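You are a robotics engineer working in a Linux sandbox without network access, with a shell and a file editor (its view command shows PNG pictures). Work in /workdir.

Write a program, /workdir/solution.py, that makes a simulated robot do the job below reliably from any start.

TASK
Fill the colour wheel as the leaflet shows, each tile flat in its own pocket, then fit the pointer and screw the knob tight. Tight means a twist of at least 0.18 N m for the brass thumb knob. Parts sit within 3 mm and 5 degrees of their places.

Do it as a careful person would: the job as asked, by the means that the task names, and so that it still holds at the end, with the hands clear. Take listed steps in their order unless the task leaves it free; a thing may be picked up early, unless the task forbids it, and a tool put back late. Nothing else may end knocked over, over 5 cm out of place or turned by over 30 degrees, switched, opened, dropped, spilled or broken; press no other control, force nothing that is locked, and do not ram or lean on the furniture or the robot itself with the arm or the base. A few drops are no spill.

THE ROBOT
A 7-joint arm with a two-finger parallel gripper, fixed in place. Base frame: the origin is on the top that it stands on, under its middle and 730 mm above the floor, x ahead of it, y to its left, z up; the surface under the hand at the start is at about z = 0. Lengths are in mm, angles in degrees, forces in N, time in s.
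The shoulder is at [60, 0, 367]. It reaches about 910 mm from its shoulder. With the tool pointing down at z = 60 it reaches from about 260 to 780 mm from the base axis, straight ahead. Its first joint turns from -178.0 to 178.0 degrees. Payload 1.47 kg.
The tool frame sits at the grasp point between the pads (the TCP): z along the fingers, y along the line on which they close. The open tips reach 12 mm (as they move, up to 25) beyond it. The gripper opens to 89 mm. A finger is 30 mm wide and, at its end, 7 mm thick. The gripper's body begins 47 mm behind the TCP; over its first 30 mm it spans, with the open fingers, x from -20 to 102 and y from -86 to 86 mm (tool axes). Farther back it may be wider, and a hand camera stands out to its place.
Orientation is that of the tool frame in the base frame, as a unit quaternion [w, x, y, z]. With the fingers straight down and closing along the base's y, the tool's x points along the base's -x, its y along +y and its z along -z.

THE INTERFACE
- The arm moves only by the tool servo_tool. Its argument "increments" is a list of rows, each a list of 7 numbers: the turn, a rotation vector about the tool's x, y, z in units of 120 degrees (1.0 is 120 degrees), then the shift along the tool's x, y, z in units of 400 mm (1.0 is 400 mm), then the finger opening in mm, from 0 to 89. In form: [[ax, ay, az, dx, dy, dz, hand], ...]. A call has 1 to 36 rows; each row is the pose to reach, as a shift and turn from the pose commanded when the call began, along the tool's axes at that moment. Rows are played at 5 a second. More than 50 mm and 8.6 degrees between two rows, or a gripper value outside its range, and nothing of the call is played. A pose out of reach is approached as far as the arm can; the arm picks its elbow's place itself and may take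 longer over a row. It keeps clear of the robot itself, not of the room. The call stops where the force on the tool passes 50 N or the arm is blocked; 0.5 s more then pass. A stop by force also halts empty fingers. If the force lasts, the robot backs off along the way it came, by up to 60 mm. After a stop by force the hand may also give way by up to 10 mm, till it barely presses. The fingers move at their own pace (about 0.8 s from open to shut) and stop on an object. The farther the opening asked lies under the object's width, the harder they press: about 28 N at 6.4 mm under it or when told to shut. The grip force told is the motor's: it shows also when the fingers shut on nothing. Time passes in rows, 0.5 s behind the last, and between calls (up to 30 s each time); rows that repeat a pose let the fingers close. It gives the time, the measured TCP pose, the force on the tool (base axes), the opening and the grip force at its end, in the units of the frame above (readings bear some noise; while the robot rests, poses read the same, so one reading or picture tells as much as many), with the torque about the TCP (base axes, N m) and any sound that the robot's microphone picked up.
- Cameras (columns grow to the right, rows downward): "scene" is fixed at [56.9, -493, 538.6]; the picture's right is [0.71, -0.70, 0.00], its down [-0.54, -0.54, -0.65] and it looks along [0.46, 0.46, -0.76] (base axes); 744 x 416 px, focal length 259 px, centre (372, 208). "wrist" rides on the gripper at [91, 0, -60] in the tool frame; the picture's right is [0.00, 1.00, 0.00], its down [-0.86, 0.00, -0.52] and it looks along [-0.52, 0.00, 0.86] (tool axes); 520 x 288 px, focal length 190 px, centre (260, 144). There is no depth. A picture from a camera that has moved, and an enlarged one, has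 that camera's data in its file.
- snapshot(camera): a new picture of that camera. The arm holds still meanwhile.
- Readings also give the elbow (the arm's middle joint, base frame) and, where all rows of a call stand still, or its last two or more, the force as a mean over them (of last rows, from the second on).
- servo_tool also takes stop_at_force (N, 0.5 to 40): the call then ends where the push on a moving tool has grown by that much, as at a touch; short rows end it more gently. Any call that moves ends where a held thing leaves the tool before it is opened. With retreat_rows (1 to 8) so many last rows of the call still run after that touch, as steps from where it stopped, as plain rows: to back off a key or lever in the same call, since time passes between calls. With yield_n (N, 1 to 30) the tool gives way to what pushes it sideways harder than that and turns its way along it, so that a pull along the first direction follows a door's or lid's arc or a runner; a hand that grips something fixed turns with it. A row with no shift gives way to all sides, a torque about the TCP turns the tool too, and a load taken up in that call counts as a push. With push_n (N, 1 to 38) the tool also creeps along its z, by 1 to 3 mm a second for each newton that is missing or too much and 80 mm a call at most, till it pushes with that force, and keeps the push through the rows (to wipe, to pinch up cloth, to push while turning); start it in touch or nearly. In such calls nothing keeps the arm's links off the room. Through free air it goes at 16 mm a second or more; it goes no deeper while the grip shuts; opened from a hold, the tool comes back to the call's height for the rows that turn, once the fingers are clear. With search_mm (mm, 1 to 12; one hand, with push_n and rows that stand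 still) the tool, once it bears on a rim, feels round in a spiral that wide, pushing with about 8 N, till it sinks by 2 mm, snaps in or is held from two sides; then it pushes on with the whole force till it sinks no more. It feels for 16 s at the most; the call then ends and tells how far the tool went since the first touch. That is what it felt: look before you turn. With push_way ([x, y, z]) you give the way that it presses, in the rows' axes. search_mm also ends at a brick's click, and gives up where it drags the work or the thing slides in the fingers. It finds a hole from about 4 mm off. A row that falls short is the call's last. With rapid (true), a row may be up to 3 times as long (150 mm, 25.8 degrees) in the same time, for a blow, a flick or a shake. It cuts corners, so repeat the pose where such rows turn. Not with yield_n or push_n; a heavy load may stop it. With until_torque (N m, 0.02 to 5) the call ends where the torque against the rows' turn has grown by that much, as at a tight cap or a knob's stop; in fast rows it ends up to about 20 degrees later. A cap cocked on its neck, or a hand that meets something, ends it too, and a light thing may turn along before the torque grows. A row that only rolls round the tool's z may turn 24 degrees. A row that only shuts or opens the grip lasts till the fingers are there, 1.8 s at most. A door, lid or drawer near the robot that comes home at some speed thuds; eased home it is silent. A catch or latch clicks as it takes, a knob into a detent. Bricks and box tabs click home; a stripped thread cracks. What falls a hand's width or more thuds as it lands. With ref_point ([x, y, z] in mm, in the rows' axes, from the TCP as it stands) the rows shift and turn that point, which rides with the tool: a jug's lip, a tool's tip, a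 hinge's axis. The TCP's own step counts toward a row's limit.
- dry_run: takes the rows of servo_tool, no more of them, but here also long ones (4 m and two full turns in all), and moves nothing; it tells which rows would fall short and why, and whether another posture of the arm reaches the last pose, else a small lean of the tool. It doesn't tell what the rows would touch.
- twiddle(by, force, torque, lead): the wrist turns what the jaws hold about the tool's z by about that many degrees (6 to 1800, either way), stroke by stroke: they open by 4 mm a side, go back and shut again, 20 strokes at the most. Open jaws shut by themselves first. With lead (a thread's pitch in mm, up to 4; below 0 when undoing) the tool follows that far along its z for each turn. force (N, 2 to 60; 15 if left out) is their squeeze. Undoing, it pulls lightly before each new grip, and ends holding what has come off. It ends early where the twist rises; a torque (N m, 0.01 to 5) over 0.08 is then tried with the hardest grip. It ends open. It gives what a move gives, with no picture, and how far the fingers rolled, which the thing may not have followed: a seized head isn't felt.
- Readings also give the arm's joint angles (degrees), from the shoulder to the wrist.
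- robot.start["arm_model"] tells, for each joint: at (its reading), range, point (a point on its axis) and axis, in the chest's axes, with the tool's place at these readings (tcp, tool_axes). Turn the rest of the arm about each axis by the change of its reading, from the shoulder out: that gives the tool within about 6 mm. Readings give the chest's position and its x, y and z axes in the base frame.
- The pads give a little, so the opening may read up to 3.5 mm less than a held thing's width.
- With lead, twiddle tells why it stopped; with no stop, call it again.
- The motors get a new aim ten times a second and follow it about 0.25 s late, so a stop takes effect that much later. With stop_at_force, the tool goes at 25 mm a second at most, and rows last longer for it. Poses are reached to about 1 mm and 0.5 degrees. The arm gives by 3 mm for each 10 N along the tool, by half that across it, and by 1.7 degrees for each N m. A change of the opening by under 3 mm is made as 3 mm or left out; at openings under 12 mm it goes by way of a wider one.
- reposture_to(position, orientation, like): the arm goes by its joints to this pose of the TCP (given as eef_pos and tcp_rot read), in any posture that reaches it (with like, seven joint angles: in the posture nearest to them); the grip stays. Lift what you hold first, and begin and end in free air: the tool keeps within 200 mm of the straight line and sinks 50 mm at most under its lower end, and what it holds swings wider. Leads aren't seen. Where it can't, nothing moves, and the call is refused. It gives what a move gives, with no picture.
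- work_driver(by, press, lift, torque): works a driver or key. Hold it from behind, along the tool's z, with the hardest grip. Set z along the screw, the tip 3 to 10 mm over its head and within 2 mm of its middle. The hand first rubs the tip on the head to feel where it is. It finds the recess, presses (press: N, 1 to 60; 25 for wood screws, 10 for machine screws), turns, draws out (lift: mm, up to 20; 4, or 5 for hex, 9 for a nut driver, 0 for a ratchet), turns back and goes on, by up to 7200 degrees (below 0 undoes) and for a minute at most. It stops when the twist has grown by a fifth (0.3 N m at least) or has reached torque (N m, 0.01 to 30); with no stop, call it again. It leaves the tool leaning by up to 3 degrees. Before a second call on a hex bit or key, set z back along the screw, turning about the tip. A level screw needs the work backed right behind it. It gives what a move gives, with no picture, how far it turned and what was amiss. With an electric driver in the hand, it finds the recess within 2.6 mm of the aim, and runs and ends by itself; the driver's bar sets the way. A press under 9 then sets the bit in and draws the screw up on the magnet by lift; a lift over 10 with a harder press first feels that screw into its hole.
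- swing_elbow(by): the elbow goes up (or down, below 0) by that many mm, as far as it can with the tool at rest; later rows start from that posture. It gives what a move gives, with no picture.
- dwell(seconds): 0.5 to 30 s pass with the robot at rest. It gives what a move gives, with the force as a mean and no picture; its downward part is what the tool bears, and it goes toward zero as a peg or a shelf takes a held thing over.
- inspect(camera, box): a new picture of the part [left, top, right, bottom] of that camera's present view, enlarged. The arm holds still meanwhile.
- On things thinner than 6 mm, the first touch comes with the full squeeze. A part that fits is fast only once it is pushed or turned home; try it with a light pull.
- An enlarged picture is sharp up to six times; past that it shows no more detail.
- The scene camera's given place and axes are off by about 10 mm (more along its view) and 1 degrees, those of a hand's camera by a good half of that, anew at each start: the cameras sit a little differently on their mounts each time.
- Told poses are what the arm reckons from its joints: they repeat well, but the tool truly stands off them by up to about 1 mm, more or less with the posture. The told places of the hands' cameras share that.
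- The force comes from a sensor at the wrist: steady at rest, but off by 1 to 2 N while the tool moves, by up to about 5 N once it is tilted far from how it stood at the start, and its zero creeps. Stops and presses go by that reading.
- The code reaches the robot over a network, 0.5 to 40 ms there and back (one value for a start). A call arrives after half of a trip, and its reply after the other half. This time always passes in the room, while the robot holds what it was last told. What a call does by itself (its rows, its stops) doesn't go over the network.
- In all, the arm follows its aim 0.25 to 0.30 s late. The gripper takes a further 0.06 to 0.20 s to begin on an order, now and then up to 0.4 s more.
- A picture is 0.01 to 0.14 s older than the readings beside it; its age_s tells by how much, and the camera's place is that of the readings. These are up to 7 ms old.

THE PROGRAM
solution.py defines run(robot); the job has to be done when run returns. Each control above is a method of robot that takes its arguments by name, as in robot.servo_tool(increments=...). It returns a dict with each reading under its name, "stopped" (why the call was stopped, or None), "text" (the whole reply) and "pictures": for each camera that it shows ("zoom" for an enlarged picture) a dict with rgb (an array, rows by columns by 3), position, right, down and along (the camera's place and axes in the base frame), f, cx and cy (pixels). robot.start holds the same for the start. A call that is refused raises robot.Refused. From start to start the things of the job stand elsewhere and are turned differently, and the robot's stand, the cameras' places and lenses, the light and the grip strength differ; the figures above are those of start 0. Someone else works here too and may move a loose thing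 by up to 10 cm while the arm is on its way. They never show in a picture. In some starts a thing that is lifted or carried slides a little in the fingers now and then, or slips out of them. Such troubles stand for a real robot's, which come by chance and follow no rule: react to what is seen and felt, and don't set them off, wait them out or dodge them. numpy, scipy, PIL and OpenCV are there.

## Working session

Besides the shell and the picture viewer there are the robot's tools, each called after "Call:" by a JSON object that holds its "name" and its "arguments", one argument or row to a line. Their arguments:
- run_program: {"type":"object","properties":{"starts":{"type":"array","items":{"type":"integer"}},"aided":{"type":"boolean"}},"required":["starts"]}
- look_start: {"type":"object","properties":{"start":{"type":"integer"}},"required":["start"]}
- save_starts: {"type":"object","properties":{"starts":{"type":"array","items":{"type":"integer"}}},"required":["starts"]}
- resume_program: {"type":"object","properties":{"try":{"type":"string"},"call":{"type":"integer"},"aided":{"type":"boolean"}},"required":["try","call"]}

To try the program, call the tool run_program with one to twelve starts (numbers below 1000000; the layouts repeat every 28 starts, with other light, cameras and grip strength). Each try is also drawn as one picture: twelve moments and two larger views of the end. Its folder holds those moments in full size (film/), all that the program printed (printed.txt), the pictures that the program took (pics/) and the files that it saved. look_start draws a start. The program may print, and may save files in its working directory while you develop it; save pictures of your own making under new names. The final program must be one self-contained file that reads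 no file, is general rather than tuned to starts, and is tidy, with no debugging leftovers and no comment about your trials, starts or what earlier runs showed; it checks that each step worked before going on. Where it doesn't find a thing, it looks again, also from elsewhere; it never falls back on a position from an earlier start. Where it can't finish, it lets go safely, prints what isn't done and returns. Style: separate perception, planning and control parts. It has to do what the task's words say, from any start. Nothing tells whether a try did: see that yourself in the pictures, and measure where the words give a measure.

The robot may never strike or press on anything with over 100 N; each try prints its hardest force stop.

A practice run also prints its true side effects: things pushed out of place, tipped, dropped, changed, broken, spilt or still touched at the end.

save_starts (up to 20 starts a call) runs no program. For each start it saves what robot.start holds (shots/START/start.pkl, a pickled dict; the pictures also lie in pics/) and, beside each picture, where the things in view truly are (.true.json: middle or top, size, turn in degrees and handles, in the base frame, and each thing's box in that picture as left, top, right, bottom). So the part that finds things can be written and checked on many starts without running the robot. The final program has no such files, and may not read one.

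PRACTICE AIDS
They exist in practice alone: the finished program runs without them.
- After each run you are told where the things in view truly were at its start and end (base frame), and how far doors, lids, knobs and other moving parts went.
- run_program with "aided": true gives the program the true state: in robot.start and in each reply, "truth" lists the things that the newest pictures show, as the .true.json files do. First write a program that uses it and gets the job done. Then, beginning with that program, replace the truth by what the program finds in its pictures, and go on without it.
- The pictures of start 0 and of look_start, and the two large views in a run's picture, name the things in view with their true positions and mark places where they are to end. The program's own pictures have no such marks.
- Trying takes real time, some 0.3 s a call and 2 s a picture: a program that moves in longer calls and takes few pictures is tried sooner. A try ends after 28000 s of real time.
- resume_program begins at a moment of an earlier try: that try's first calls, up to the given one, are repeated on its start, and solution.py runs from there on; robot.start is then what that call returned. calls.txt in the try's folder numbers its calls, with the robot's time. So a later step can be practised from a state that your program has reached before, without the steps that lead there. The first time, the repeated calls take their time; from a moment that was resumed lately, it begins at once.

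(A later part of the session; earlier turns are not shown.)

Call:
{"name": "run_program", "arguments": {
  "starts": [82,99,100,101,102,103,104,105,106,107,108,111]
}}

```text
start 82: the program ran to its end; ended at 1171 s after 607 calls; force stops 0; side effects: none; picture: runs/031_start82/film.png
truly, at the start (base frame, mm): colour wheel base middle [400.0, -39.0, 51.0], turned -135.0 degrees; yellow tile middle [486.0, 276.0, 25.0], turned -107.0 degrees; yellow orange tile middle [243.0, -369.0, 25.0], turned 85.0 degrees; orange tile middle [563.0, 361.0, 25.0], turned -42.0 degrees; red orange tile middle [770.0, 245.0, 19.0], turned -147.0 degrees; red tile middle [510.0, 127.0, 25.0], turned -134.0 degrees; red violet tile middle [235.0, -148.0, 25.0], turned -121.0 degrees; violet tile middle [385.0, 225.0, 19.0], turned -113.0 degrees; blue violet tile middle [664.0, 240.0, 25.0], turned 140.0 degrees; blue tile middle [578.0, 195.0, 25.0], turned -121.0 degrees; blue green tile middle [99.0, -284.0, 25.0], turned -143.0 degrees; green tile middle [40.0, -226.0, 25.0], turned -145.0 degrees; yellow green tile middle [115.0, -391.0, 22.0], turned -5.0 degrees; yellow tint tile middle [163.0, -214.0, 25.0], turned -148.0 degrees; orange tint tile middle [566.0, 70.0, 25.0], turned -148.0 degrees; red tint tile middle [105.0, -155.0, 25.0], turned -135.0 degrees
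truly, at the end (base frame, mm): colour wheel base middle [398.0, -40.0, 51.0], turned -135.0 degrees; yellow tile middle [470.0, -112.0, 47.0], turned -135.0 degrees; yellow orange tile middle [424.0, -138.0, 47.0], turned -165.0 degrees; orange tile middle [372.0, -138.0, 47.0], turned 165.0 degrees; red orange tile middle [326.0, -112.0, 47.0], turned 135.0 degrees; red tile middle [300.0, -66.0, 47.0], turned 105.0 degrees; red violet tile middle [299.0, -13.0, 47.0], turned 75.0 degrees; violet tile middle [326.0, 32.0, 47.0], turned 45.0 degrees; blue violet tile middle [371.0, 59.0, 47.0], turned 15.0 degrees; blue tile middle [424.0, 59.0, 47.0], turned -15.0 degrees; blue green tile middle [470.0, 33.0, 47.0], turned -45.0 degrees; green tile middle [496.0, -13.0, 47.0], turned -75.0 degrees; yellow green tile middle [497.0, -66.0, 47.0], turned -105.0 degrees; yellow tint tile middle [432.0, -73.0, 47.0], turned -135.0 degrees; orange tint tile middle [386.0, -85.0, 47.0], turned 165.0 degrees; red tint tile middle [353.0, -52.0, 47.0], turned 105.0 degrees
607 done: the wheel is full, the pointer on, the knob tight
607 calls 608 real 1380 cpu 98

start 99: the program ran to its end; ended at 1178 s after 611 calls; force stops 0; side effects: none; picture: runs/031_start99/film.png
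truly, at the start (base frame, mm): colour wheel base middle [435.0, -4.0, 51.0], turned -135.0 degrees; yellow tile middle [482.0, 222.0, 25.0], turned -55.0 degrees; yellow orange tile middle [295.0, -336.0, 25.0], turned -171.0 degrees; orange tile middle [566.0, 424.0, 13.0], turned 76.0 degrees; red orange tile middle [699.0, 201.0, 25.0], turned 33.0 degrees; red tile middle [545.0, 162.0, 25.0], turned -134.0 degrees; red violet tile middle [238.0, -259.0, 25.0], turned -178.0 degrees; violet tile middle [361.0, 212.0, 18.0], turned 88.0 degrees; blue violet tile middle [680.0, 296.0, 25.0], turned -132.0 degrees; blue tile middle [613.0, 230.0, 25.0], turned -121.0 degrees; blue green tile middle [139.0, -349.0, 21.0], turned -156.0 degrees; green tile middle [75.0, -190.0, 25.0], turned -145.0 degrees; yellow green tile middle [204.0, -409.0, 21.0], turned -39.0 degrees; yellow tint tile middle [199.0, -178.0, 25.0], turned -148.0 degrees; orange tint tile middle [628.0, 123.0, 25.0], turned -112.0 degrees; red tint tile middle [301.0, 150.0, 13.0], turned 98.0 degrees
truly, at the end (base frame, mm): colour wheel base middle [434.0, -3.0, 51.0], turned -135.0 degrees; yellow tile middle [507.0, -75.0, 47.0], turned -135.0 degrees; yellow orange tile middle [461.0, -102.0, 47.0], turned -165.0 degrees; orange tile middle [408.0, -102.0, 47.0], turned 165.0 degrees; red orange tile middle [362.0, -75.0, 47.0], turned 135.0 degrees; red tile middle [336.0, -29.0, 47.0], turned 105.0 degrees; red violet tile middle [336.0, 23.0, 47.0], turned 75.0 degrees; violet tile middle [362.0, 69.0, 47.0], turned 44.0 degrees; blue violet tile middle [408.0, 95.0, 47.0], turned 15.0 degrees; blue tile middle [461.0, 96.0, 47.0], turned -15.0 degrees; blue green tile middle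 [506.0, 69.0, 47.0], turned -45.0 degrees; green tile middle [533.0, 23.0, 47.0], turned -75.0 degrees; yellow green tile middle [532.0, -30.0, 47.0], turned -105.0 degrees; yellow tint tile middle [468.0, -37.0, 47.0], turned -135.0 degrees; orange tint tile middle [421.0, -49.0, 47.0], turned 165.0 degrees; red tint tile middle [389.0, -15.0, 47.0], turned 105.0 degrees
99 setback: the green is no longer where it was
611 done: the wheel is full, the pointer on, the knob tight
611 calls 612 real 1407 cpu 93

start 100: the program ran to its end; ended at 1235 s after 644 calls; force stops 0; side effects: none; picture: runs/031_start100/film.png
truly, at the start (base frame, mm): colour wheel base middle [310.0, 255.0, 51.0], turned -90.0 degrees; yellow tile middle [177.0, 537.0, 25.0], turned -27.0 degrees; yellow orange tile middle [447.0, -85.0, 25.0], turned 117.0 degrees; orange tile middle [140.0, 688.0, 25.0], turned -155.0 degrees; red orange tile middle [418.0, 715.0, 19.0], turned -93.0 degrees; red tile middle [271.0, 450.0, 25.0], turned -88.0 degrees; red violet tile middle [271.0, 62.0, 25.0], turned -76.0 degrees; violet tile middle [124.0, 350.0, 22.0], turned 175.0 degrees; blue violet tile middle [271.0, 641.0, 25.0], turned -87.0 degrees; blue tile middle [293.0, 560.0, 25.0], turned 23.0 degrees; blue green tile middle [271.0, -131.0, 25.0], turned -98.0 degrees; green tile middle [188.0, -131.0, 25.0], turned -99.0 degrees; yellow green tile middle [370.0, -204.0, 19.0], turned 73.0 degrees; yellow tint tile middle [266.0, -35.0, 25.0], turned -103.0 degrees; orange tint tile middle [350.0, 450.0, 25.0], turned -103.0 degrees; red tint tile middle [184.0, -35.0, 25.0], turned -90.0 degrees
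truly, at the end (base frame, mm): colour wheel base middle [309.0, 255.0, 51.0], turned -90.0 degrees; yellow tile middle [411.0, 255.0, 47.0], turned -90.0 degrees; yellow orange tile middle [397.0, 204.0, 47.0], turned -120.0 degrees; orange tile middle [360.0, 166.0, 47.0], turned -150.0 degrees; red orange tile middle [309.0, 153.0, 47.0], turned -180.0 degrees; red tile middle [258.0, 166.0, 47.0], turned 150.0 degrees; red violet tile middle [220.0, 204.0, 47.0], turned 120.0 degrees; violet tile middle [208.0, 255.0, 47.0], turned 90.0 degrees; blue violet tile middle [220.0, 306.0, 47.0], turned 60.0 degrees; blue tile middle [258.0, 343.0, 47.0], turned 30.0 degrees; blue green tile middle [309.0, 357.0, 47.0], turned 0.0 degrees; green tile middle [360.0, 343.0, 47.0], turned -30.0 degrees; yellow green tile middle [397.0, 306.0, 47.0], turned -60.0 degrees; yellow tint tile middle [356.0, 255.0, 47.0], turned -90.0 degrees; orange tint tile middle [332.0, 214.0, 47.0], turned -150.0 degrees; red tint tile middle [286.0, 214.0, 47.0], turned 150.0 degrees
154 setback: a move ended early: stopped in row 7: the held thing left the tool; the commanded pose is now the measured one
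644 done: the wheel is full, the pointer on, the knob tight
644 calls 645 real 1468 cpu 106

start 101: the program ran to its end; ended at 194 s after 137 calls; force stops 0; side effects: none; picture: runs/031_start101/film.png
truly, at the start (base frame, mm): colour wheel base middle [364.0, -83.0, 51.0], turned -135.0 degrees; yellow tile middle [328.0, 201.0, 13.0], turned 124.0 degrees; yellow orange tile middle [203.0, -426.0, 25.0], turned -107.0 degrees; orange tile middle [473.0, 330.0, 13.0], turned -2.0 degrees; red orange tile middle [695.0, 201.0, 25.0], turned 144.0 degrees; red tile middle [475.0, 83.0, 25.0], turned -133.0 degrees; red violet tile middle [200.0, -192.0, 25.0], turned -121.0 degrees; violet tile middle [475.0, 215.0, 25.0], turned -151.0 degrees; blue violet tile middle [609.0, 217.0, 25.0], turned -132.0 degrees; blue tile middle [543.0, 151.0, 25.0], turned -121.0 degrees; blue green tile middle [58.0, -344.0, 25.0], turned -31.0 degrees; green tile middle [5.0, -270.0, 25.0], turned -144.0 degrees; yellow green tile middle [87.0, -443.0, 21.0], turned -38.0 degrees; yellow tint tile middle [128.0, -258.0, 25.0], turned -148.0 degrees; orange tint tile middle [530.0, 26.0, 25.0], turned -148.0 degrees; red tint tile middle [70.0, -199.0, 25.0], turned -135.0 degrees
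truly, at the end (base frame, mm): colour wheel base middle [364.0, -83.0, 51.0], turned -135.0 degrees; yellow tile middle [328.0, 201.0, 13.0], turned 124.0 degrees; yellow orange tile middle [203.0, -426.0, 25.0], turned -107.0 degrees; orange tile middle [473.0, 330.0, 13.0], turned -2.0 degrees; red orange tile middle [695.0, 201.0, 25.0], turned 144.0 degrees; red tile middle [475.0, 83.0, 25.0], turned -133.0 degrees; red violet tile middle [200.0, -192.0, 25.0], turned -121.0 degrees; violet tile middle [475.0, 215.0, 25.0], turned -151.0 degrees; blue violet tile middle [609.0, 217.0, 25.0], turned -132.0 degrees; blue tile middle [543.0, 151.0, 25.0], turned -121.0 degrees; blue green tile middle [58.0, -344.0, 25.0], turned -31.0 degrees; green tile middle [5.0, -270.0, 25.0], turned -144.0 degrees; yellow green tile middle [87.0, -443.0, 21.0], turned -38.0 degrees; yellow tint tile middle [128.0, -258.0, 25.0], turned -148.0 degrees; orange tint tile middle [530.0, 26.0, 25.0], turned -148.0 degrees; red tint tile middle [70.0, -199.0, 25.0], turned -135.0 degrees
14 setback: the wheel showed in too few views
25 setback: the wheel showed in too few views
36 setback: the wheel showed in too few views
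47 setback: the wheel showed in too few views
58 setback: the wheel showed in too few views
69 setback: the wheel showed in too few views
80 setback: the wheel showed in too few views
91 setback: the wheel showed in too few views
102 setback: the wheel showed in too few views
113 setback: the wheel showed in too few views
124 setback: the wheel showed in too few views
135 setback: the wheel showed in too few views
135 giving up: too many setbacks
137 not done: blue, red, yellow, green, violet, orange, red violet, red orange, yellow orange, yellow green, blue green, blue violet, blue tint, red tint, yellow tint, green tint, violet tint, orange tint, pointer, knob, tightening
137 calls 138 real 250 cpu 34

start 102: the program ran to its end; ended at 1212 s after 636 calls; force stops 0; side effects: none; picture: runs/031_start102/film.png
truly, at the start (base frame, mm): colour wheel base middle [470.0, 32.0, 51.0], turned -135.0 degrees; yellow tile middle [606.0, 336.0, 25.0], turned 75.0 degrees; yellow orange tile middle [447.0, -199.0, 25.0], turned -53.0 degrees; orange tile middle [502.0, 303.0, 25.0], turned -46.0 degrees; red orange tile middle [801.0, 308.0, 25.0], turned 140.0 degrees; red tile middle [581.0, 197.0, 25.0], turned -134.0 degrees; red violet tile middle [306.0, -77.0, 25.0], turned -121.0 degrees; violet tile middle [539.0, 404.0, 13.0], turned -110.0 degrees; blue violet tile middle [715.0, 332.0, 25.0], turned -132.0 degrees; blue tile middle [649.0, 266.0, 25.0], turned -121.0 degrees; blue green tile middle [395.0, -259.0, 25.0], turned 167.0 degrees; green tile middle [111.0, -155.0, 25.0], turned -145.0 degrees; yellow green tile middle [290.0, -352.0, 25.0], turned 139.0 degrees; yellow tint tile middle [287.0, -195.0, 25.0], turned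 44.0 degrees; orange tint tile middle [636.0, 141.0, 25.0], turned -148.0 degrees; red tint tile middle [176.0, -84.0, 25.0], turned -135.0 degrees
truly, at the end (base frame, mm): colour wheel base middle [472.0, 32.0, 51.0], turned -135.0 degrees; yellow tile middle [545.0, -40.0, 47.0], turned -136.0 degrees; yellow orange tile middle [498.0, -66.0, 47.0], turned -165.0 degrees; orange tile middle [446.0, -66.0, 47.0], turned 165.0 degrees; red orange tile middle [400.0, -40.0, 47.0], turned 135.0 degrees; red tile middle [373.0, 6.0, 47.0], turned 105.0 degrees; red violet tile middle [374.0, 59.0, 47.0], turned 75.0 degrees; violet tile middle [401.0, 104.0, 47.0], turned 45.0 degrees; blue violet tile middle [446.0, 131.0, 47.0], turned 15.0 degrees; blue tile middle [499.0, 131.0, 47.0], turned -15.0 degrees; blue green tile middle [544.0, 104.0, 47.0], turned -45.0 degrees; green tile middle [570.0, 58.0, 47.0], turned -75.0 degrees; yellow green tile middle [571.0, 6.0, 47.0], turned -105.0 degrees; yellow tint tile middle [506.0, -1.0, 47.0], turned -135.0 degrees; orange tint tile middle [460.0, -14.0, 47.0], turned 165.0 degrees; red tint tile middle [427.0, 20.0, 47.0], turned 105.0 degrees
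636 done: the wheel is full, the pointer on, the knob tight
636 calls 637 real 1413 cpu 108

start 103: the program ran to its end; ended at 1240 s after 634 calls; force stops 0; side effects: none; picture: runs/031_start103/film.png
truly, at the start (base frame, mm): colour wheel base middle [310.0, 255.0, 51.0], turned -90.0 degrees; yellow tile middle [193.0, 629.0, 25.0], turned 94.0 degrees; yellow orange tile middle [367.0, -108.0, 25.0], turned -38.0 degrees; orange tile middle [95.0, 638.0, 13.0], turned 121.0 degrees; red orange tile middle [412.0, 704.0, 22.0], turned -21.0 degrees; red tile middle [271.0, 450.0, 25.0], turned -89.0 degrees; red violet tile middle [271.0, 62.0, 25.0], turned -76.0 degrees; violet tile middle [128.0, 455.0, 23.0], turned 52.0 degrees; blue violet tile middle [277.0, 710.0, 20.0], turned 152.0 degrees; blue tile middle [271.0, 547.0, 25.0], turned -76.0 degrees; blue green tile middle [271.0, -131.0, 25.0], turned -98.0 degrees; green tile middle [188.0, -131.0, 25.0], turned -100.0 degrees; yellow green tile middle [479.0, -53.0, 25.0], turned -127.0 degrees; yellow tint tile middle [266.0, -36.0, 25.0], turned -103.0 degrees; orange tint tile middle [350.0, 449.0, 25.0], turned -103.0 degrees; red tint tile middle [183.0, -35.0, 25.0], turned -90.0 degrees
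truly, at the end (base frame, mm): colour wheel base middle [309.0, 254.0, 51.0], turned -90.0 degrees; yellow tile middle [411.0, 254.0, 47.0], turned -90.0 degrees; yellow orange tile middle [397.0, 203.0, 47.0], turned -120.0 degrees; orange tile middle [360.0, 166.0, 47.0], turned -150.0 degrees; red orange tile middle [309.0, 153.0, 47.0], turned -180.0 degrees; red tile middle [258.0, 166.0, 47.0], turned 150.0 degrees; red violet tile middle [220.0, 203.0, 47.0], turned 119.0 degrees; violet tile middle [207.0, 254.0, 47.0], turned 89.0 degrees; blue violet tile middle [221.0, 306.0, 47.0], turned 60.0 degrees; blue tile middle [258.0, 343.0, 47.0], turned 29.0 degrees; blue green tile middle [309.0, 356.0, 47.0], turned 0.0 degrees; green tile middle [360.0, 342.0, 47.0], turned -30.0 degrees; yellow green tile middle [397.0, 305.0, 47.0], turned -60.0 degrees; yellow tint tile middle [356.0, 254.0, 47.0], turned -90.0 degrees; orange tint tile middle [332.0, 213.0, 47.0], turned -150.0 degrees; red tint tile middle [286.0, 213.0, 47.0], turned 150.0 degrees
634 done: the wheel is full, the pointer on, the knob tight
634 calls 635 real 1417 cpu 99

start 104: the program ran to its end; ended at 1423 s after 756 calls; force stops 0; side effects: none; picture: runs/031_start104/film.png
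truly, at the start (base frame, mm): colour wheel base middle [310.0, -345.0, 51.0], turned -90.0 degrees; yellow tile middle [180.0, 37.0, 25.0], turned 67.0 degrees; yellow orange tile middle [492.0, -650.0, 23.0], turned -10.0 degrees; orange tile middle [191.0, -159.0, 25.0], turned -18.0 degrees; red orange tile middle [361.0, 18.0, 25.0], turned 177.0 degrees; red tile middle [271.0, -150.0, 25.0], turned -88.0 degrees; red violet tile middle [363.0, -659.0, 25.0], turned -81.0 degrees; violet tile middle [115.0, -349.0, 20.0], turned -179.0 degrees; blue violet tile middle [264.0, 127.0, 17.0], turned -108.0 degrees; blue tile middle [271.0, -53.0, 25.0], turned -76.0 degrees; blue green tile middle [283.0, -769.0, 25.0], turned 117.0 degrees; green tile middle [188.0, -731.0, 25.0], turned -99.0 degrees; yellow green tile middle [404.0, -751.0, 25.0], turned 60.0 degrees; yellow tint tile middle [267.0, -635.0, 25.0], turned -103.0 degrees; orange tint tile middle [366.0, -121.0, 25.0], turned 122.0 degrees; red tint tile middle [184.0, -635.0, 25.0], turned -90.0 degrees
truly, at the end (base frame, mm): colour wheel base middle [308.0, -341.0, 51.0], turned -90.0 degrees; yellow tile middle [410.0, -341.0, 47.0], turned -90.0 degrees; yellow orange tile middle [396.0, -392.0, 47.0], turned -119.0 degrees; orange tile middle [359.0, -429.0, 47.0], turned -151.0 degrees; red orange tile middle [309.0, -443.0, 47.0], turned 180.0 degrees; red tile middle [257.0, -429.0, 47.0], turned 150.0 degrees; red violet tile middle [221.0, -392.0, 47.0], turned 120.0 degrees; violet tile middle [206.0, -341.0, 47.0], turned 90.0 degrees; blue violet tile middle [220.0, -290.0, 47.0], turned 60.0 degrees; blue tile middle [257.0, -253.0, 47.0], turned 30.0 degrees; blue green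 tile middle [308.0, -239.0, 47.0], turned 0.0 degrees; green tile middle [359.0, -253.0, 47.0], turned -30.0 degrees; yellow green tile middle [397.0, -290.0, 47.0], turned -60.0 degrees; yellow tint tile middle [356.0, -341.0, 47.0], turned -90.0 degrees; orange tint tile middle [332.0, -382.0, 47.0], turned -150.0 degrees; red tint tile middle [284.0, -382.0, 47.0], turned 150.0 degrees
31 setback: the blue is no longer where it was
625 setback: the knob does not go in
756 done: the wheel is full, the pointer on, the knob tight
756 calls 757 real 1702 cpu 114

start 105: the program ran to its end; ended at 1180 s after 625 calls; force stops 0; side effects: none; picture: runs/031_start105/film.png
truly, at the start (base frame, mm): colour wheel base middle [305.0, 259.0, 51.0], turned -90.0 degrees; yellow tile middle [187.0, 577.0, 25.0], turned 62.0 degrees; yellow orange tile middle [390.0, -45.0, 25.0], turned 88.0 degrees; orange tile middle [154.0, 683.0, 25.0], turned 90.0 degrees; red orange tile middle [266.0, 727.0, 13.0], turned -64.0 degrees; red tile middle [281.0, 449.0, 25.0], turned -72.0 degrees; red violet tile middle [266.0, -168.0, 25.0], turned 38.0 degrees; violet tile middle [105.0, 468.0, 18.0], turned -9.0 degrees; blue violet tile middle [386.0, 709.0, 21.0], turned 179.0 degrees; blue tile middle [288.0, 532.0, 25.0], turned -23.0 degrees; blue green tile middle [478.0, -92.0, 25.0], turned -40.0 degrees; green tile middle [185.0, -128.0, 25.0], turned -99.0 degrees; yellow green tile middle [374.0, -160.0, 25.0], turned -61.0 degrees; yellow tint tile middle [263.0, -32.0, 25.0], turned -103.0 degrees; orange tint tile middle [364.0, 451.0, 25.0], turned 173.0 degrees; red tint tile middle [180.0, -32.0, 25.0], turned -89.0 degrees
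truly, at the end (base frame, mm): colour wheel base middle [306.0, 259.0, 51.0], turned -90.0 degrees; yellow tile middle [408.0, 260.0, 47.0], turned -90.0 degrees; yellow orange tile middle [394.0, 208.0, 47.0], turned -120.0 degrees; orange tile middle [356.0, 171.0, 47.0], turned -150.0 degrees; red orange tile middle [306.0, 157.0, 47.0], turned -180.0 degrees; red tile middle [255.0, 170.0, 47.0], turned 151.0 degrees; red violet tile middle [218.0, 208.0, 47.0], turned 120.0 degrees; violet tile middle [204.0, 258.0, 47.0], turned 91.0 degrees; blue violet tile middle [217.0, 309.0, 47.0], turned 60.0 degrees; blue tile middle [255.0, 347.0, 47.0], turned 30.0 degrees; blue green tile middle [306.0, 361.0, 47.0], turned 0.0 degrees; green tile middle [356.0, 347.0, 47.0], turned -30.0 degrees; yellow green tile middle [394.0, 310.0, 47.0], turned -60.0 degrees; yellow tint tile middle [353.0, 259.0, 47.0], turned -89.0 degrees; orange tint tile middle [329.0, 218.0, 47.0], turned -150.0 degrees; red tint tile middle [282.0, 218.0, 47.0], turned 150.0 degrees
164 setback: the red violet is no longer where it was
625 done: the wheel is full, the pointer on, the knob tight
625 calls 626 real 1380 cpu 102

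start 106: the program ran to its end; ended at 1168 s after 618 calls; force stops 0; side effects: none; picture: runs/031_start106/film.png
truly, at the start (base frame, mm): colour wheel base middle [400.0, -39.0, 51.0], turned -135.0 degrees; yellow tile middle [494.0, 345.0, 13.0], turned 126.0 degrees; yellow orange tile middle [298.0, -377.0, 25.0], turned -53.0 degrees; orange tile middle [595.0, 380.0, 25.0], turned -10.0 degrees; red orange tile middle [794.0, 203.0, 22.0], turned 28.0 degrees; red tile middle [510.0, 127.0, 25.0], turned -134.0 degrees; red violet tile middle [235.0, -148.0, 25.0], turned -121.0 degrees; violet tile middle [562.0, 284.0, 25.0], turned 134.0 degrees; blue violet tile middle [698.0, 243.0, 25.0], turned -119.0 degrees; blue tile middle [578.0, 195.0, 25.0], turned -121.0 degrees; blue green tile middle [99.0, -284.0, 25.0], turned -143.0 degrees; yellow green tile middle [183.0, -360.0, 25.0], turned 91.0 degrees; yellow tint tile middle [163.0, -214.0, 25.0], turned -148.0 degrees; orange tint tile middle [566.0, 70.0, 25.0], turned -148.0 degrees; red tint tile middle [105.0, -155.0, 25.0], turned -135.0 degrees; violet tint tile middle [633.0, 137.0, 25.0], turned -136.0 degrees
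truly, at the end (base frame, mm): colour wheel base middle [398.0, -38.0, 51.0], turned -135.0 degrees; yellow tile middle [470.0, -110.0, 47.0], turned -135.0 degrees; yellow orange tile middle [424.0, -137.0, 47.0], turned -165.0 degrees; orange tile middle [372.0, -137.0, 47.0], turned 165.0 degrees; red orange tile middle [327.0, -111.0, 47.0], turned 135.0 degrees; red tile middle [299.0, -65.0, 47.0], turned 105.0 degrees; red violet tile middle [300.0, -12.0, 47.0], turned 75.0 degrees; violet tile middle [326.0, 33.0, 47.0], turned 45.0 degrees; blue violet tile middle [372.0, 60.0, 47.0], turned 15.0 degrees; blue tile middle [425.0, 60.0, 47.0], turned -15.0 degrees; blue green tile middle [471.0, 33.0, 47.0], turned -45.0 degrees; green tile middle [497.0, -12.0, 47.0], turned -75.0 degrees; yellow green tile middle [497.0, -65.0, 47.0], turned -105.0 degrees; yellow tint tile middle [432.0, -72.0, 47.0], turned -135.0 degrees; orange tint tile middle [386.0, -84.0, 47.0], turned 165.0 degrees; red tint tile middle [352.0, -52.0, 47.0], turned 105.0 degrees
618 done: the wheel is full, the pointer on, the knob tight
618 calls 619 real 1424 cpu 100

start 107: the program ran to its end; ended at 1190 s after 625 calls; force stops 0; side effects: none; picture: runs/031_start107/film.png
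truly, at the start (base frame, mm): colour wheel base middle [310.0, 255.0, 51.0], turned -90.0 degrees; yellow tile middle [155.0, 637.0, 25.0], turned 134.0 degrees; yellow orange tile middle [462.0, -94.0, 25.0], turned -77.0 degrees; orange tile middle [98.0, 511.0, 13.0], turned 6.0 degrees; red orange tile middle [377.0, 734.0, 13.0], turned -87.0 degrees; red tile middle [271.0, 450.0, 25.0], turned -88.0 degrees; red violet tile middle [271.0, 62.0, 25.0], turned -76.0 degrees; violet tile middle [125.0, 284.0, 22.0], turned 5.0 degrees; blue violet tile middle [273.0, 727.0, 13.0], turned -84.0 degrees; blue tile middle [337.0, 621.0, 25.0], turned 1.0 degrees; blue green tile middle [271.0, -131.0, 25.0], turned -98.0 degrees; green tile middle [188.0, -131.0, 25.0], turned -99.0 degrees; yellow green tile middle [355.0, -129.0, 25.0], turned -87.0 degrees; yellow tint tile middle [266.0, -35.0, 25.0], turned -103.0 degrees; orange tint tile middle [350.0, 450.0, 25.0], turned -103.0 degrees; red tint tile middle [184.0, -35.0, 25.0], turned -90.0 degrees
truly, at the end (base frame, mm): colour wheel base middle [310.0, 255.0, 51.0], turned -90.0 degrees; yellow tile middle [412.0, 255.0, 47.0], turned -90.0 degrees; yellow orange tile middle [398.0, 204.0, 47.0], turned -120.0 degrees; orange tile middle [361.0, 166.0, 47.0], turned -150.0 degrees; red orange tile middle [310.0, 153.0, 47.0], turned -180.0 degrees; red tile middle [259.0, 166.0, 47.0], turned 150.0 degrees; red violet tile middle [221.0, 204.0, 47.0], turned 120.0 degrees; violet tile middle [208.0, 255.0, 47.0], turned 90.0 degrees; blue violet tile middle [221.0, 306.0, 47.0], turned 60.0 degrees; blue tile middle [259.0, 343.0, 47.0], turned 30.0 degrees; blue green tile middle [310.0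, 357.0, 47.0], turned 0.0 degrees; green tile middle [360.0, 343.0, 47.0], turned -30.0 degrees; yellow green tile middle [398.0, 306.0, 47.0], turned -60.0 degrees; yellow tint tile middle [357.0, 255.0, 47.0], turned -90.0 degrees; orange tint tile middle [333.0, 214.0, 47.0], turned -150.0 degrees; red tint tile middle [287.0, 214.0, 47.0], turned 150.0 degrees
76 setback: the yellow is no longer where it was
625 done: the wheel is full, the pointer on, the knob tight
625 calls 626 real 1403 cpu 100

start 108: the program ran to its end; ended at 1232 s after 634 calls; force stops 0; side effects: none; picture: runs/031_start108/film.png
truly, at the start (base frame, mm): colour wheel base middle [310.0, 255.0, 51.0], turned -90.0 degrees; yellow tile middle [124.0, 339.0, 21.0], turned 90.0 degrees; yellow orange tile middle [425.0, -86.0, 25.0], turned -95.0 degrees; orange tile middle [193.0, 605.0, 25.0], turned 9.0 degrees; red orange tile middle [344.0, 575.0, 25.0], turned -94.0 degrees; red tile middle [271.0, 450.0, 25.0], turned -88.0 degrees; red violet tile middle [271.0, 62.0, 25.0], turned -76.0 degrees; violet tile middle [88.0, 528.0, 13.0], turned 52.0 degrees; blue violet tile middle [271.0, 641.0, 25.0], turned -87.0 degrees; blue tile middle [271.0, 547.0, 25.0], turned -76.0 degrees; blue green tile middle [271.0, -131.0, 25.0], turned -98.0 degrees; green tile middle [188.0, -131.0, 25.0], turned -99.0 degrees; yellow green tile middle [356.0, -118.0, 25.0], turned 83.0 degrees; yellow tint tile middle [266.0, -35.0, 25.0], turned -103.0 degrees; orange tint tile middle [350.0, 450.0, 25.0], turned -103.0 degrees; red tint tile middle [184.0, -35.0, 25.0], turned -90.0 degrees
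truly, at the end (base frame, mm): colour wheel base middle [309.0, 255.0, 51.0], turned -90.0 degrees; yellow tile middle [412.0, 255.0, 47.0], turned -90.0 degrees; yellow orange tile middle [398.0, 204.0, 47.0], turned -120.0 degrees; orange tile middle [361.0, 166.0, 47.0], turned -150.0 degrees; red orange tile middle [310.0, 153.0, 47.0], turned -180.0 degrees; red tile middle [259.0, 166.0, 47.0], turned 150.0 degrees; red violet tile middle [221.0, 204.0, 47.0], turned 120.0 degrees; violet tile middle [208.0, 255.0, 47.0], turned 90.0 degrees; blue violet tile middle [221.0, 306.0, 47.0], turned 59.0 degrees; blue tile middle [258.0, 344.0, 47.0], turned 30.0 degrees; blue green tile middle [309.0, 356.0, 47.0], turned 0.0 degrees; green tile middle [360.0, 343.0, 47.0], turned -30.0 degrees; yellow green tile middle [398.0, 306.0, 47.0], turned -60.0 degrees; yellow tint tile middle [356.0, 255.0, 47.0], turned -90.0 degrees; orange tint tile middle [333.0, 214.0, 47.0], turned -150.0 degrees; red tint tile middle [286.0, 213.0, 47.0], turned 150.0 degrees
634 done: the wheel is full, the pointer on, the knob tight
634 calls 635 real 1427 cpu 102

start 111: the program ran to its end; ended at 633 s after 271 calls; force stops 0; side effects: none; picture: runs/031_start111/film.png
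truly, at the start (base frame, mm): colour wheel base middle [470.0, 32.0, 51.0], turned -135.0 degrees; yellow tile middle [527.0, 391.0, 13.0], turned 39.0 degrees; yellow orange tile middle [311.0, -337.0, 25.0], turned 146.0 degrees; orange tile middle [613.0, 453.0, 20.0], turned 79.0 degrees; red orange tile middle [806.0, 367.0, 13.0], turned 13.0 degrees; red tile middle [656.0, 128.0, 25.0], turned -113.0 degrees; red violet tile middle [329.0, -245.0, 25.0], turned -115.0 degrees; violet tile middle [426.0, 263.0, 19.0], turned 51.0 degrees; blue violet tile middle [738.0, 308.0, 25.0], turned 22.0 degrees; blue tile middle [658.0, 264.0, 25.0], turned -46.0 degrees; blue green tile middle [152.0, -240.0, 25.0], turned -62.0 degrees; green tile middle [111.0, -155.0, 25.0], turned -145.0 degrees; yellow green tile middle [218.0, -363.0, 20.0], turned -140.0 degrees; yellow tint tile middle [234.0, -143.0, 25.0], turned -148.0 degrees; orange tint tile middle [858.0, 281.0, 21.0], turned 138.0 degrees; red tint tile middle [176.0, -84.0, 25.0], turned -135.0 degrees
truly, at the end (base frame, mm): colour wheel base middle [470.0, 32.0, 51.0], turned -135.0 degrees; yellow tile middle [543.0, -41.0, 47.0], turned -135.0 degrees; yellow orange tile middle [311.0, -337.0, 25.0], turned 146.0 degrees; orange tile middle [613.0, 453.0, 20.0], turned 79.0 degrees; red orange tile middle [806.0, 367.0, 13.0], turned 13.0 degrees; red tile middle [372.0, 5.0, 47.0], turned 105.0 degrees; red violet tile middle [329.0, -245.0, 25.0], turned -115.0 degrees; violet tile middle [398.0, 104.0, 47.0], turned 45.0 degrees; blue violet tile middle [738.0, 308.0, 25.0], turned 22.0 degrees; blue tile middle [497.0, 131.0, 47.0], turned -15.0 degrees; blue green tile middle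 [152.0, -240.0, 25.0], turned -62.0 degrees; green tile middle [569.0, 59.0, 47.0], turned -75.0 degrees; yellow green tile middle [218.0, -363.0, 20.0], turned -140.0 degrees; yellow tint tile middle [234.0, -143.0, 25.0], turned -148.0 degrees; orange tint tile middle [858.0, 282.0, 21.0], turned 138.0 degrees; red tint tile middle [176.0, -84.0, 25.0], turned -135.0 degrees
158 setback: the outline of the orange is unclear
168 setback: the outline of the orange is unclear
178 setback: the outline of the orange is unclear
188 setback: the outline of the orange is unclear
198 setback: the outline of the orange is unclear
208 setback: the outline of the orange is unclear
218 setback: the outline of the orange is unclear
228 setback: the outline of the orange is unclear
238 setback: the outline of the orange is unclear
248 setback: the outline of the orange is unclear
258 setback: the outline of the orange is unclear
268 setback: the outline of the orange is unclear
268 giving up: too many setbacks
271 not done: orange, red violet, red orange, yellow orange, yellow green, blue green, blue violet, blue tint, red tint, yellow tint, green tint, violet tint, orange tint, pointer, knob, tightening
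271 calls 272 real 725 cpu 148
```

```bash
cd /workdir; ls runs | tail -15; ls dev; wc -l dev/src/*; cat runs/031_start101/printed.txt | head -40; ls runs/031_start101 runs/031_start101/pics | head -60
```

```text
030_start81
030_start83
030_start93
031_start100
031_start101
031_start102
031_start103
031_start104
031_start105
031_start106
031_start107
031_start108
031_start111
031_start82
031_start99
a.png
b.png
build.py
cols.pkl
e1.py
e2.py
e3.py
e3b.py
e4.py
e50.py
e51.py
e52.py
e53.py
e54.py
e55.py
e56.py
e57.py
e58.py
e59.py
e60.py
e61.py
e80.py
e81.py
e82.py
e83.py
e84.py
e85.py
ed.py
ef.py
fake.py
g1.py
g2.py
g3.py
g4.py
g5.py
g6.py
g7.py
g8.py
kin0.py
knobs.pkl
leaf.png
logs.py
logshim.py
m0.png
m12.png
m18.png
m24.png
m6.png
mont.py
mos.py
mt.py
n1.pkl
n2.pkl
o1.pkl
o2.pkl
rect.py
seat0.pkl
seat1.pkl
shape.pkl
sol.py
sol_old.py
src
src_bak30
survey_job.py
t1.py
t10.py
t11.py
t12.py
t13.py
t14.py
t15.py
t16.py
t17.py
t18.py
t19.py
t2.py
t20.py
t21.py
t22.py
t23.py
t24.py
t25.py
t26.py
t3.py
t30.py
t31.py
t32.py
t33.py
t34.py
t35.py
t36.py
t4.py
t40.py
t41.py
t42.py
t43.py
t44.py
t45.py
t46.py
t47.py
t48.py
t49.py
t5.py
t50.py
t51.py
t52.py
t53.py
t54.py
t55.py
t56.py
t57.py
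t58.py
t59.py
t6.py
t60.py
t61.py
t62.py
t63.py
t64.py
t65.py
t66.py
t67.py
t68.py
t69.py
t7.py
t70.py
t71.py
t72.py
t73.py
t74.py
t75.py
t76.py
t77.py
t8.py
t9.py
touch.pkl
touch2.pkl
trace.py
val0.pkl
val1.pkl
wshape.pkl
x1.pkl
x2.pkl
x3.pkl
x_ins.py
x_knob.py
x_knob2.py
x_post.py
x_res.py
x_tap.py
x_top.py
x_tq.py
xlib.py
    21 dev/src/00_head.py
   111 dev/src/10_geometry.py
   159 dev/src/20_kit.py
   176 dev/src/30_perception.py
   151 dev/src/32_wheel.py
   220 dev/src/34_parts.py
   154 dev/src/36_close.py
   401 dev/src/40_planning.py
    57 dev/src/45_site.py
   129 dev/src/50_control.py
   506 dev/src/60_job.py
  2085 total
14 setback: the wheel showed in too few views
25 setback: the wheel showed in too few views
36 setback: the wheel showed in too few views
47 setback: the wheel showed in too few views
58 setback: the wheel showed in too few views
69 setback: the wheel showed in too few views
80 setback: the wheel showed in too few views
91 setback: the wheel showed in too few views
102 setback: the wheel showed in too few views
113 setback: the wheel showed in too few views
124 setback: the wheel showed in too few views
135 setback: the wheel showed in too few views
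135 giving up: too many setbacks
137 not done: blue, red, yellow, green, violet, orange, red violet, red orange, yellow orange, yellow green, blue green, blue violet, blue tint, red tint, yellow tint, green tint, violet tint, orange tint, pointer, knob, tightening
137 calls 138 real 250 cpu 34
runs/031_start101:
calls.txt
film
film.png
log.pkl
notes.pkl
pics
printed.txt
solution.py
trace.txt

runs/031_start101/pics:
000_scene.json
000_scene.png
000_wrist.json
000_wrist.png
001_scene.json
001_scene.png
006_wrist.json
006_wrist.png
008_wrist.json
008_wrist.png
011_wrist.json
011_wrist.png
014_wrist.json
014_wrist.png
017_wrist.json
017_wrist.png
019_wrist.json
019_wrist.png
021_wrist.json
021_wrist.png
024_wrist.json
024_wrist.png
027_wrist.json
027_wrist.png
030_wrist.json
030_wrist.png
032_wrist.json
032_wrist.png
035_wrist.json
035_wrist.png
037_wrist.json
037_wrist.png
041_wrist.json
041_wrist.png
044_wrist.json
044_wrist.png
046_wrist.json
046_wrist.png
048_wrist.json
048_wrist.png
051_wrist.json
051_wrist.png
054_wrist.json
054_wrist.png
057_wrist.json
057_wrist.png
059_wrist.json
059_wrist.png
```

```bash
cd /workdir/dev; cat src/32_wheel*; cat logs.py
```

```text
# ======================================================================================
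# Perception: the wheel, the hand camera's mount, the mat and the leaflet
# ======================================================================================

def wheel_edges(eye, filled):
    """Samples on the edges of the white wall tops that can be seen from eye, in the wheel's frame."""
    samples = [sample_outline(ring(WHEEL_RADIUS, WALL_TOP, 120), 4.0)]
    for name in TILE_COLOURS:
        corners = apply(pocket_turn(name), pocket_outline(name)[::-1] + (0, 0, WALL_TOP))
        points, directions = sample_outline(corners, 4.0)
        clear = norm(points[:, None] - corners, axis=2).min(axis=1) > 1.5
        if name in filled:
            clear &= np.sum(np.cross(UP, directions) * unit(eye - points), axis=1) > -0.1
        samples.append((points[clear], directions[clear]))
    return tuple(np.vstack(part) for part in zip(*samples))


def wall_search(views, filled):
    images = [whiteness(view) / whiteness(view).mean() for view in views]

    def search(poses, reach):
        return [find_edges(view, image, wheel_edges(apply(inv(at), view.eye), filled), at, reach, 0.04)
                for view, image, at in zip(views, images, poses)]

    return search


def refine_wheel(view, guess, filled, reaches, spread=(20, 20, 0.01, 0.01, 0.01, 10)):
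    """The pose of the wheel near a guess, and the share of its edges that agree."""
    values, (share,) = fit_edges(wall_search([view], filled), lambda step: [guess @ nudge(step)],
                                 spread, reaches)
    return guess @ nudge(values), share


def find_wheel(view, filled=()):
    """Seeks the wheel anywhere in a view by its white rim and its yellow, red and blue pockets."""
    step = 3.0
    grid = level_grid(view.back_project(view.centre, MAT_TOP), 750, step, MAT_TOP + WALL_TOP)
    pixels = view.project(grid)
    shown = cv2.erode(view.shows(pixels).astype(np.uint8), np.ones((5, 5)))
    level = cv2.GaussianBlur(view.read(np.log(whiteness(view)), pixels), (0, 0), 1.0)
    offsets = level_grid((0, 0), 150, step, 0)[..., :2]
    rim = np.exp(-((norm(offsets, axis=2) - WHEEL_RADIUS) / 6) ** 2)[..., None] * -unit(offsets)
    votes = sum(cv2.filter2D(np.tanh(slope / 0.03) * shown, -1, rim[..., axis])
                for axis, slope in enumerate(np.gradient(level)))
    peaks = np.flatnonzero(votes == cv2.dilate(votes, np.ones((15, 15))))
    spins = np.arange(0, 360, 2)
    wanted = unit(chroma(np.array([[230, 200, 40], [200, 45, 45], [40, 100, 210]], np.float32)))
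    best, best_merit = None, 1.0
    for peak in peaks[np.argsort(-votes.flat[peaks])[:4]]:
        x, y, _ = grid.reshape(-1, 3)[peak]
        circles = [ring(DOT_CIRCLE + offset, MAT_TOP + WALL_TOP - 3, len(spins)) + (x, y, 0)
                   for offset in (-8, 0, 8)]
        colours = chroma(view.read(view.rgb, view.project(np.array(circles)))).mean(axis=0)
        likeness = np.clip(3 * colours @ wanted.T - 2 * norm(colours, axis=1)[:, None], 0, 0.4)
        score = sum(np.roll(likeness[:, dot], dot * len(spins) // 3) for dot in range(3))
        score = sum(np.roll(score, offset) * (5 - abs(offset)) for offset in range(-4, 5)) / 25
        if score.max() > 0.4:
            guess = shift(x, y, MAT_TOP) @ turn(z=spins[score.argmax()])
            wheel, share = refine_wheel(view, guess, filled, (14, 10, 7, 5, 3), (20, 20, 8, 1, 1, 10))
            if share + score.max() > best_merit:
                best, best_merit = wheel, share + score.max()
    return best


def calibrate_mount(views, guesses):
    """Finds how the hand camera truly sits, from views of the wheel taken in different poses.

    Returns the correction to the camera's pose, the wheel's pose and the views' agreement.
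    """
    wheel = laid_flat(guesses[-1], MAT_TOP)
    marks = ring(WHEEL_RADIUS, WALL_TOP, 6)

    def place(values):
        seen_from = inv(nudge(values[:6]))
        return [view.camera @ seen_from @ inv(view.camera) @ wheel @ level_nudge(values[6:])
                for view in views]

    def disagreement(values):
        return np.concatenate([view.project(apply(at, marks)) - view.project(apply(guess, marks))
                               for view, at, guess in zip(views, place(values), guesses)]).ravel()

    spread = (8, 8, 8, 1, 1, 1, 30, 30, 5)
    rough = solve(disagreement, np.zeros(9), spread, tolerance=2.0, rounds=15)
    values, shares = fit_edges(wall_search(views, ()), lambda step: place(rough + step),
                               spread, (8, 5, 3, 2, 1.5))
    values += rough
    return nudge(values[:6]), wheel @ level_nudge(values[6:]), shares


def woodiness(view):
    """Between 0 on grey things and 1 on the warm colour of the table."""
    colours = chroma(cv2.GaussianBlur(view.rgb, (0, 0), 0.7))
    warm = unit(np.array([0.45, 0.89], np.float32))
    return np.clip((3 * colours @ warm - 2 * norm(colours, axis=2)) / 0.25, 0, 1)


def wood_map(views, images, points):
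    """For each point: above zero where the views show the table there, below where they do not."""
    shown = [view.shows(view.project(points)) for view in views]
    total = sum((view.read(image, view.project(points)) - 0.4) * seen
                for view, image, seen in zip(views, images, shown))
    return total / np.maximum(np.sum(shown, axis=0, dtype=np.float32), 1)


def border_search(views, images, border):
    return lambda poses, reach: [find_edges(view, image, border, at, reach, 0.15)
                                 for view, image, at in zip(views, images, poses)]


def find_mat(views, wheel):
    """The pose of the mat's top, with x along it and y towards its far side."""
    step, half_width = 10.0, 700
    images = [woodiness(view) for view in views]
    wood = wood_map(views, images, level_grid(wheel[:2, 3], half_width, step, MAT_TOP))
    size, middle = np.round(np.array(MAT_SIZE[::-1]) / step).astype(int), half_width / step
    best, best_score = None, -np.inf
    for spin in np.arange(0, 180, 3):
        turned = cv2.warpAffine(wood, cv2.getRotationMatrix2D((middle, middle), -spin, 1), wood.shape)
        inside, around = (cv2.boxFilter(turned, -1, tuple(size + band), normalize=False)
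                          for band in (0, 8))
        score = (around - 2 * inside)[int(middle) - 20:int(middle) + 21, int(middle) - 10:int(middle) + 11]
        if score.max() > best_score:
            row, column = np.unravel_index(score.argmax(), score.shape)
            best_score = score.max()
            best = shift(*wheel[:2, 3], MAT_TOP) @ turn(z=spin) @ shift((row - 20) * step, (column - 10) * step)
    if best[:2, 1] @ best[:2, 3] < 0:
        best = best @ turn(z=180)
    border = sample_outline(box_corners((-0.5, 0.5), (-0.5, 0.5), (0,))[[0, 1, 3, 2]] * (*MAT_SIZE, 0), 8.0)
    values, _ = fit_edges(border_search(views, images, border),
                          lambda trial: [best @ level_nudge(trial)] * len(views), (30, 30, 5), (30, 15, 8))
    return best @ level_nudge(values)


def find_leaflet(views, mat):
    """The pose of the middle of the leaflet's lower edge, or None if it is not seen clearly."""
    images = [woodiness(view) for view in views]
    half, lean = LEAFLET_SIZE[0] / 2, shift(z=LEAFLET_FOOT) @ turn(x=LEAFLET_LEAN)
    corners = np.array([(half, 70, 0), (half, 0, 0), (-half, 0, 0), (-half, 70, 0)], float)
    border = sample_edges(corners[:-1], corners[1:], 5.0)
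    foot = mat @ shift(0, MAT_SIZE[1] / 2 + 25, -MAT_TOP)
    strip = apply(foot @ lean, level_grid((0, 510), 500, 5.0, 0)[:, :8])
    wood = wood_map(views, images, strip).mean(axis=1)
    window = np.r_[np.ones(8), -np.ones(int(LEAFLET_SIZE[0] / 5) + 1), np.ones(8)]
    foot = foot @ shift(5.0 * np.convolve(wood, window, "same").argmax() - 500)
    values, shares = fit_edges(border_search(views, images, border),
                               lambda step: [foot @ level_nudge(step) @ lean] * len(views),
                               (20, 20, 5), (30, 20, 12, 8, 6))
    return foot @ level_nudge(values) @ lean if max(shares) > 0.6 else None


import pickle,glob,sys,json,re
sys.path.insert(0,'/workdir/dev')
from sol import *
np.set_printoptions(precision=2,suppress=True,linewidth=170)
def load(run):
    d=glob.glob(f'/workdir/runs/*{run}')[-1] if not run.startswith('/') else run
    L=pickle.load(open(d+'/log.pkl','rb'));N=pickle.load(open(d+'/notes.pkl','rb'))
    for n,k,r in L:
        for p in (r.get('pictures') or {}).values(): p['rgb']=cv2.imdecode(p['rgb'],1)
    return L,N
def tool_of(r): return pose(Rotation.from_quat(np.roll(r['tcp_rot'],-1)).as_matrix(),r['eef_pos'])
def views_of(L,err,tm=None):
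    st=L[0][2];tm=inv(tool_of(st))@camera_pose(st['pictures']['wrist']) if tm is None else tm;out={};op=89
    for i,(n,k,r) in enumerate(L):
        op=r.get('opening',op)
        if 'eef_pos' in r: T=tool_of(r)
        if i and r.get('pictures'):
            p=list(r['pictures'].values())[0];c=camera_pose(p)
            out[i]=View(p,c) if k.get('camera')=='scene' else View(p,T@tm@err,T,op)
    return out
def bgr(v,sc=1):
    im=v.rgb[...,::-1].astype('u1').copy()
    return im if sc==1 else cv2.resize(im,None,fx=sc,fy=sc,interpolation=cv2.INTER_CUBIC)
def mont(ims,cols,f='/workdir/dev/a.png'):
    h,w=ims[0].shape[:2];ims=[cv2.resize(i if i.ndim==3 else cv2.cvtColor(i,cv2.COLOR_GRAY2BGR),(w,h),interpolation=cv2.INTER_AREA) for i in ims]
    while len(ims)%cols: ims.append(np.zeros_like(ims[0]))
    cv2.imwrite(f,np.vstack([np.hstack(ims[i:i+cols]) for i in range(0,len(ims),cols)]))
def truth(s):
    T={}
    for c in ('scene','wrist'):
        for t in json.load(open(f'/workdir/shots/{s%28}/pics/000_{c}.true.json'))['things']: T[t['name'].removesuffix(' tile')]=t
    return T
def dots(im,v,P,col=(0,255,0),sc=1,r=0.8):
    for u in (v.project(P)+.5)*sc-.5:
        if abs(u).max()<1e4: cv2.circle(im,(int(u[0]*16),int(u[1]*16)),int(r*16),col,-1,cv2.LINE_AA,4)
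    return im
def full(run):
    L,N=load(run);err=[n for n in N if n['kind']=='mount'][-1]['mount_error'];V=views_of(L,err);s=[n for n in N if n['kind']=='site'][-1]
    pal=Palette.__new__(Palette);pal.mat=s['mat'];pal.gains=s['gains'];return L,N,V,pal
def recal(run):
    L,N,V,pal=full(run);V=views_of(L,np.eye(4));views=[V[i] for i in sorted(V) if V[i].tool is not None][:5]
    e,w,s=calibrate_mount(views,[find_wheel(v) for v in views]);return L,N,views_of(L,e),pal
def crop(v,marks,centre,half,size=390,sc=5):
    im=bgr(v,sc);im=(255*(im/255.)**0.7).astype('u1')
    for P,col in marks: dots(im,v,P,col,sc,r=1.6*half/24/v.pixel_size(centre)/6+0.4)
    u=(v.project(centre)+.5)*sc;h=int(half/v.pixel_size(centre)*sc)
    return cv2.resize(cv2.getRectSubPix(im,(2*h,2*h),tuple(u)),(size,size),interpolation=cv2.INTER_AREA)
def sil(name,v,at): return apply(at,silhouette(convex_pieces(name),v,at)[0])
```

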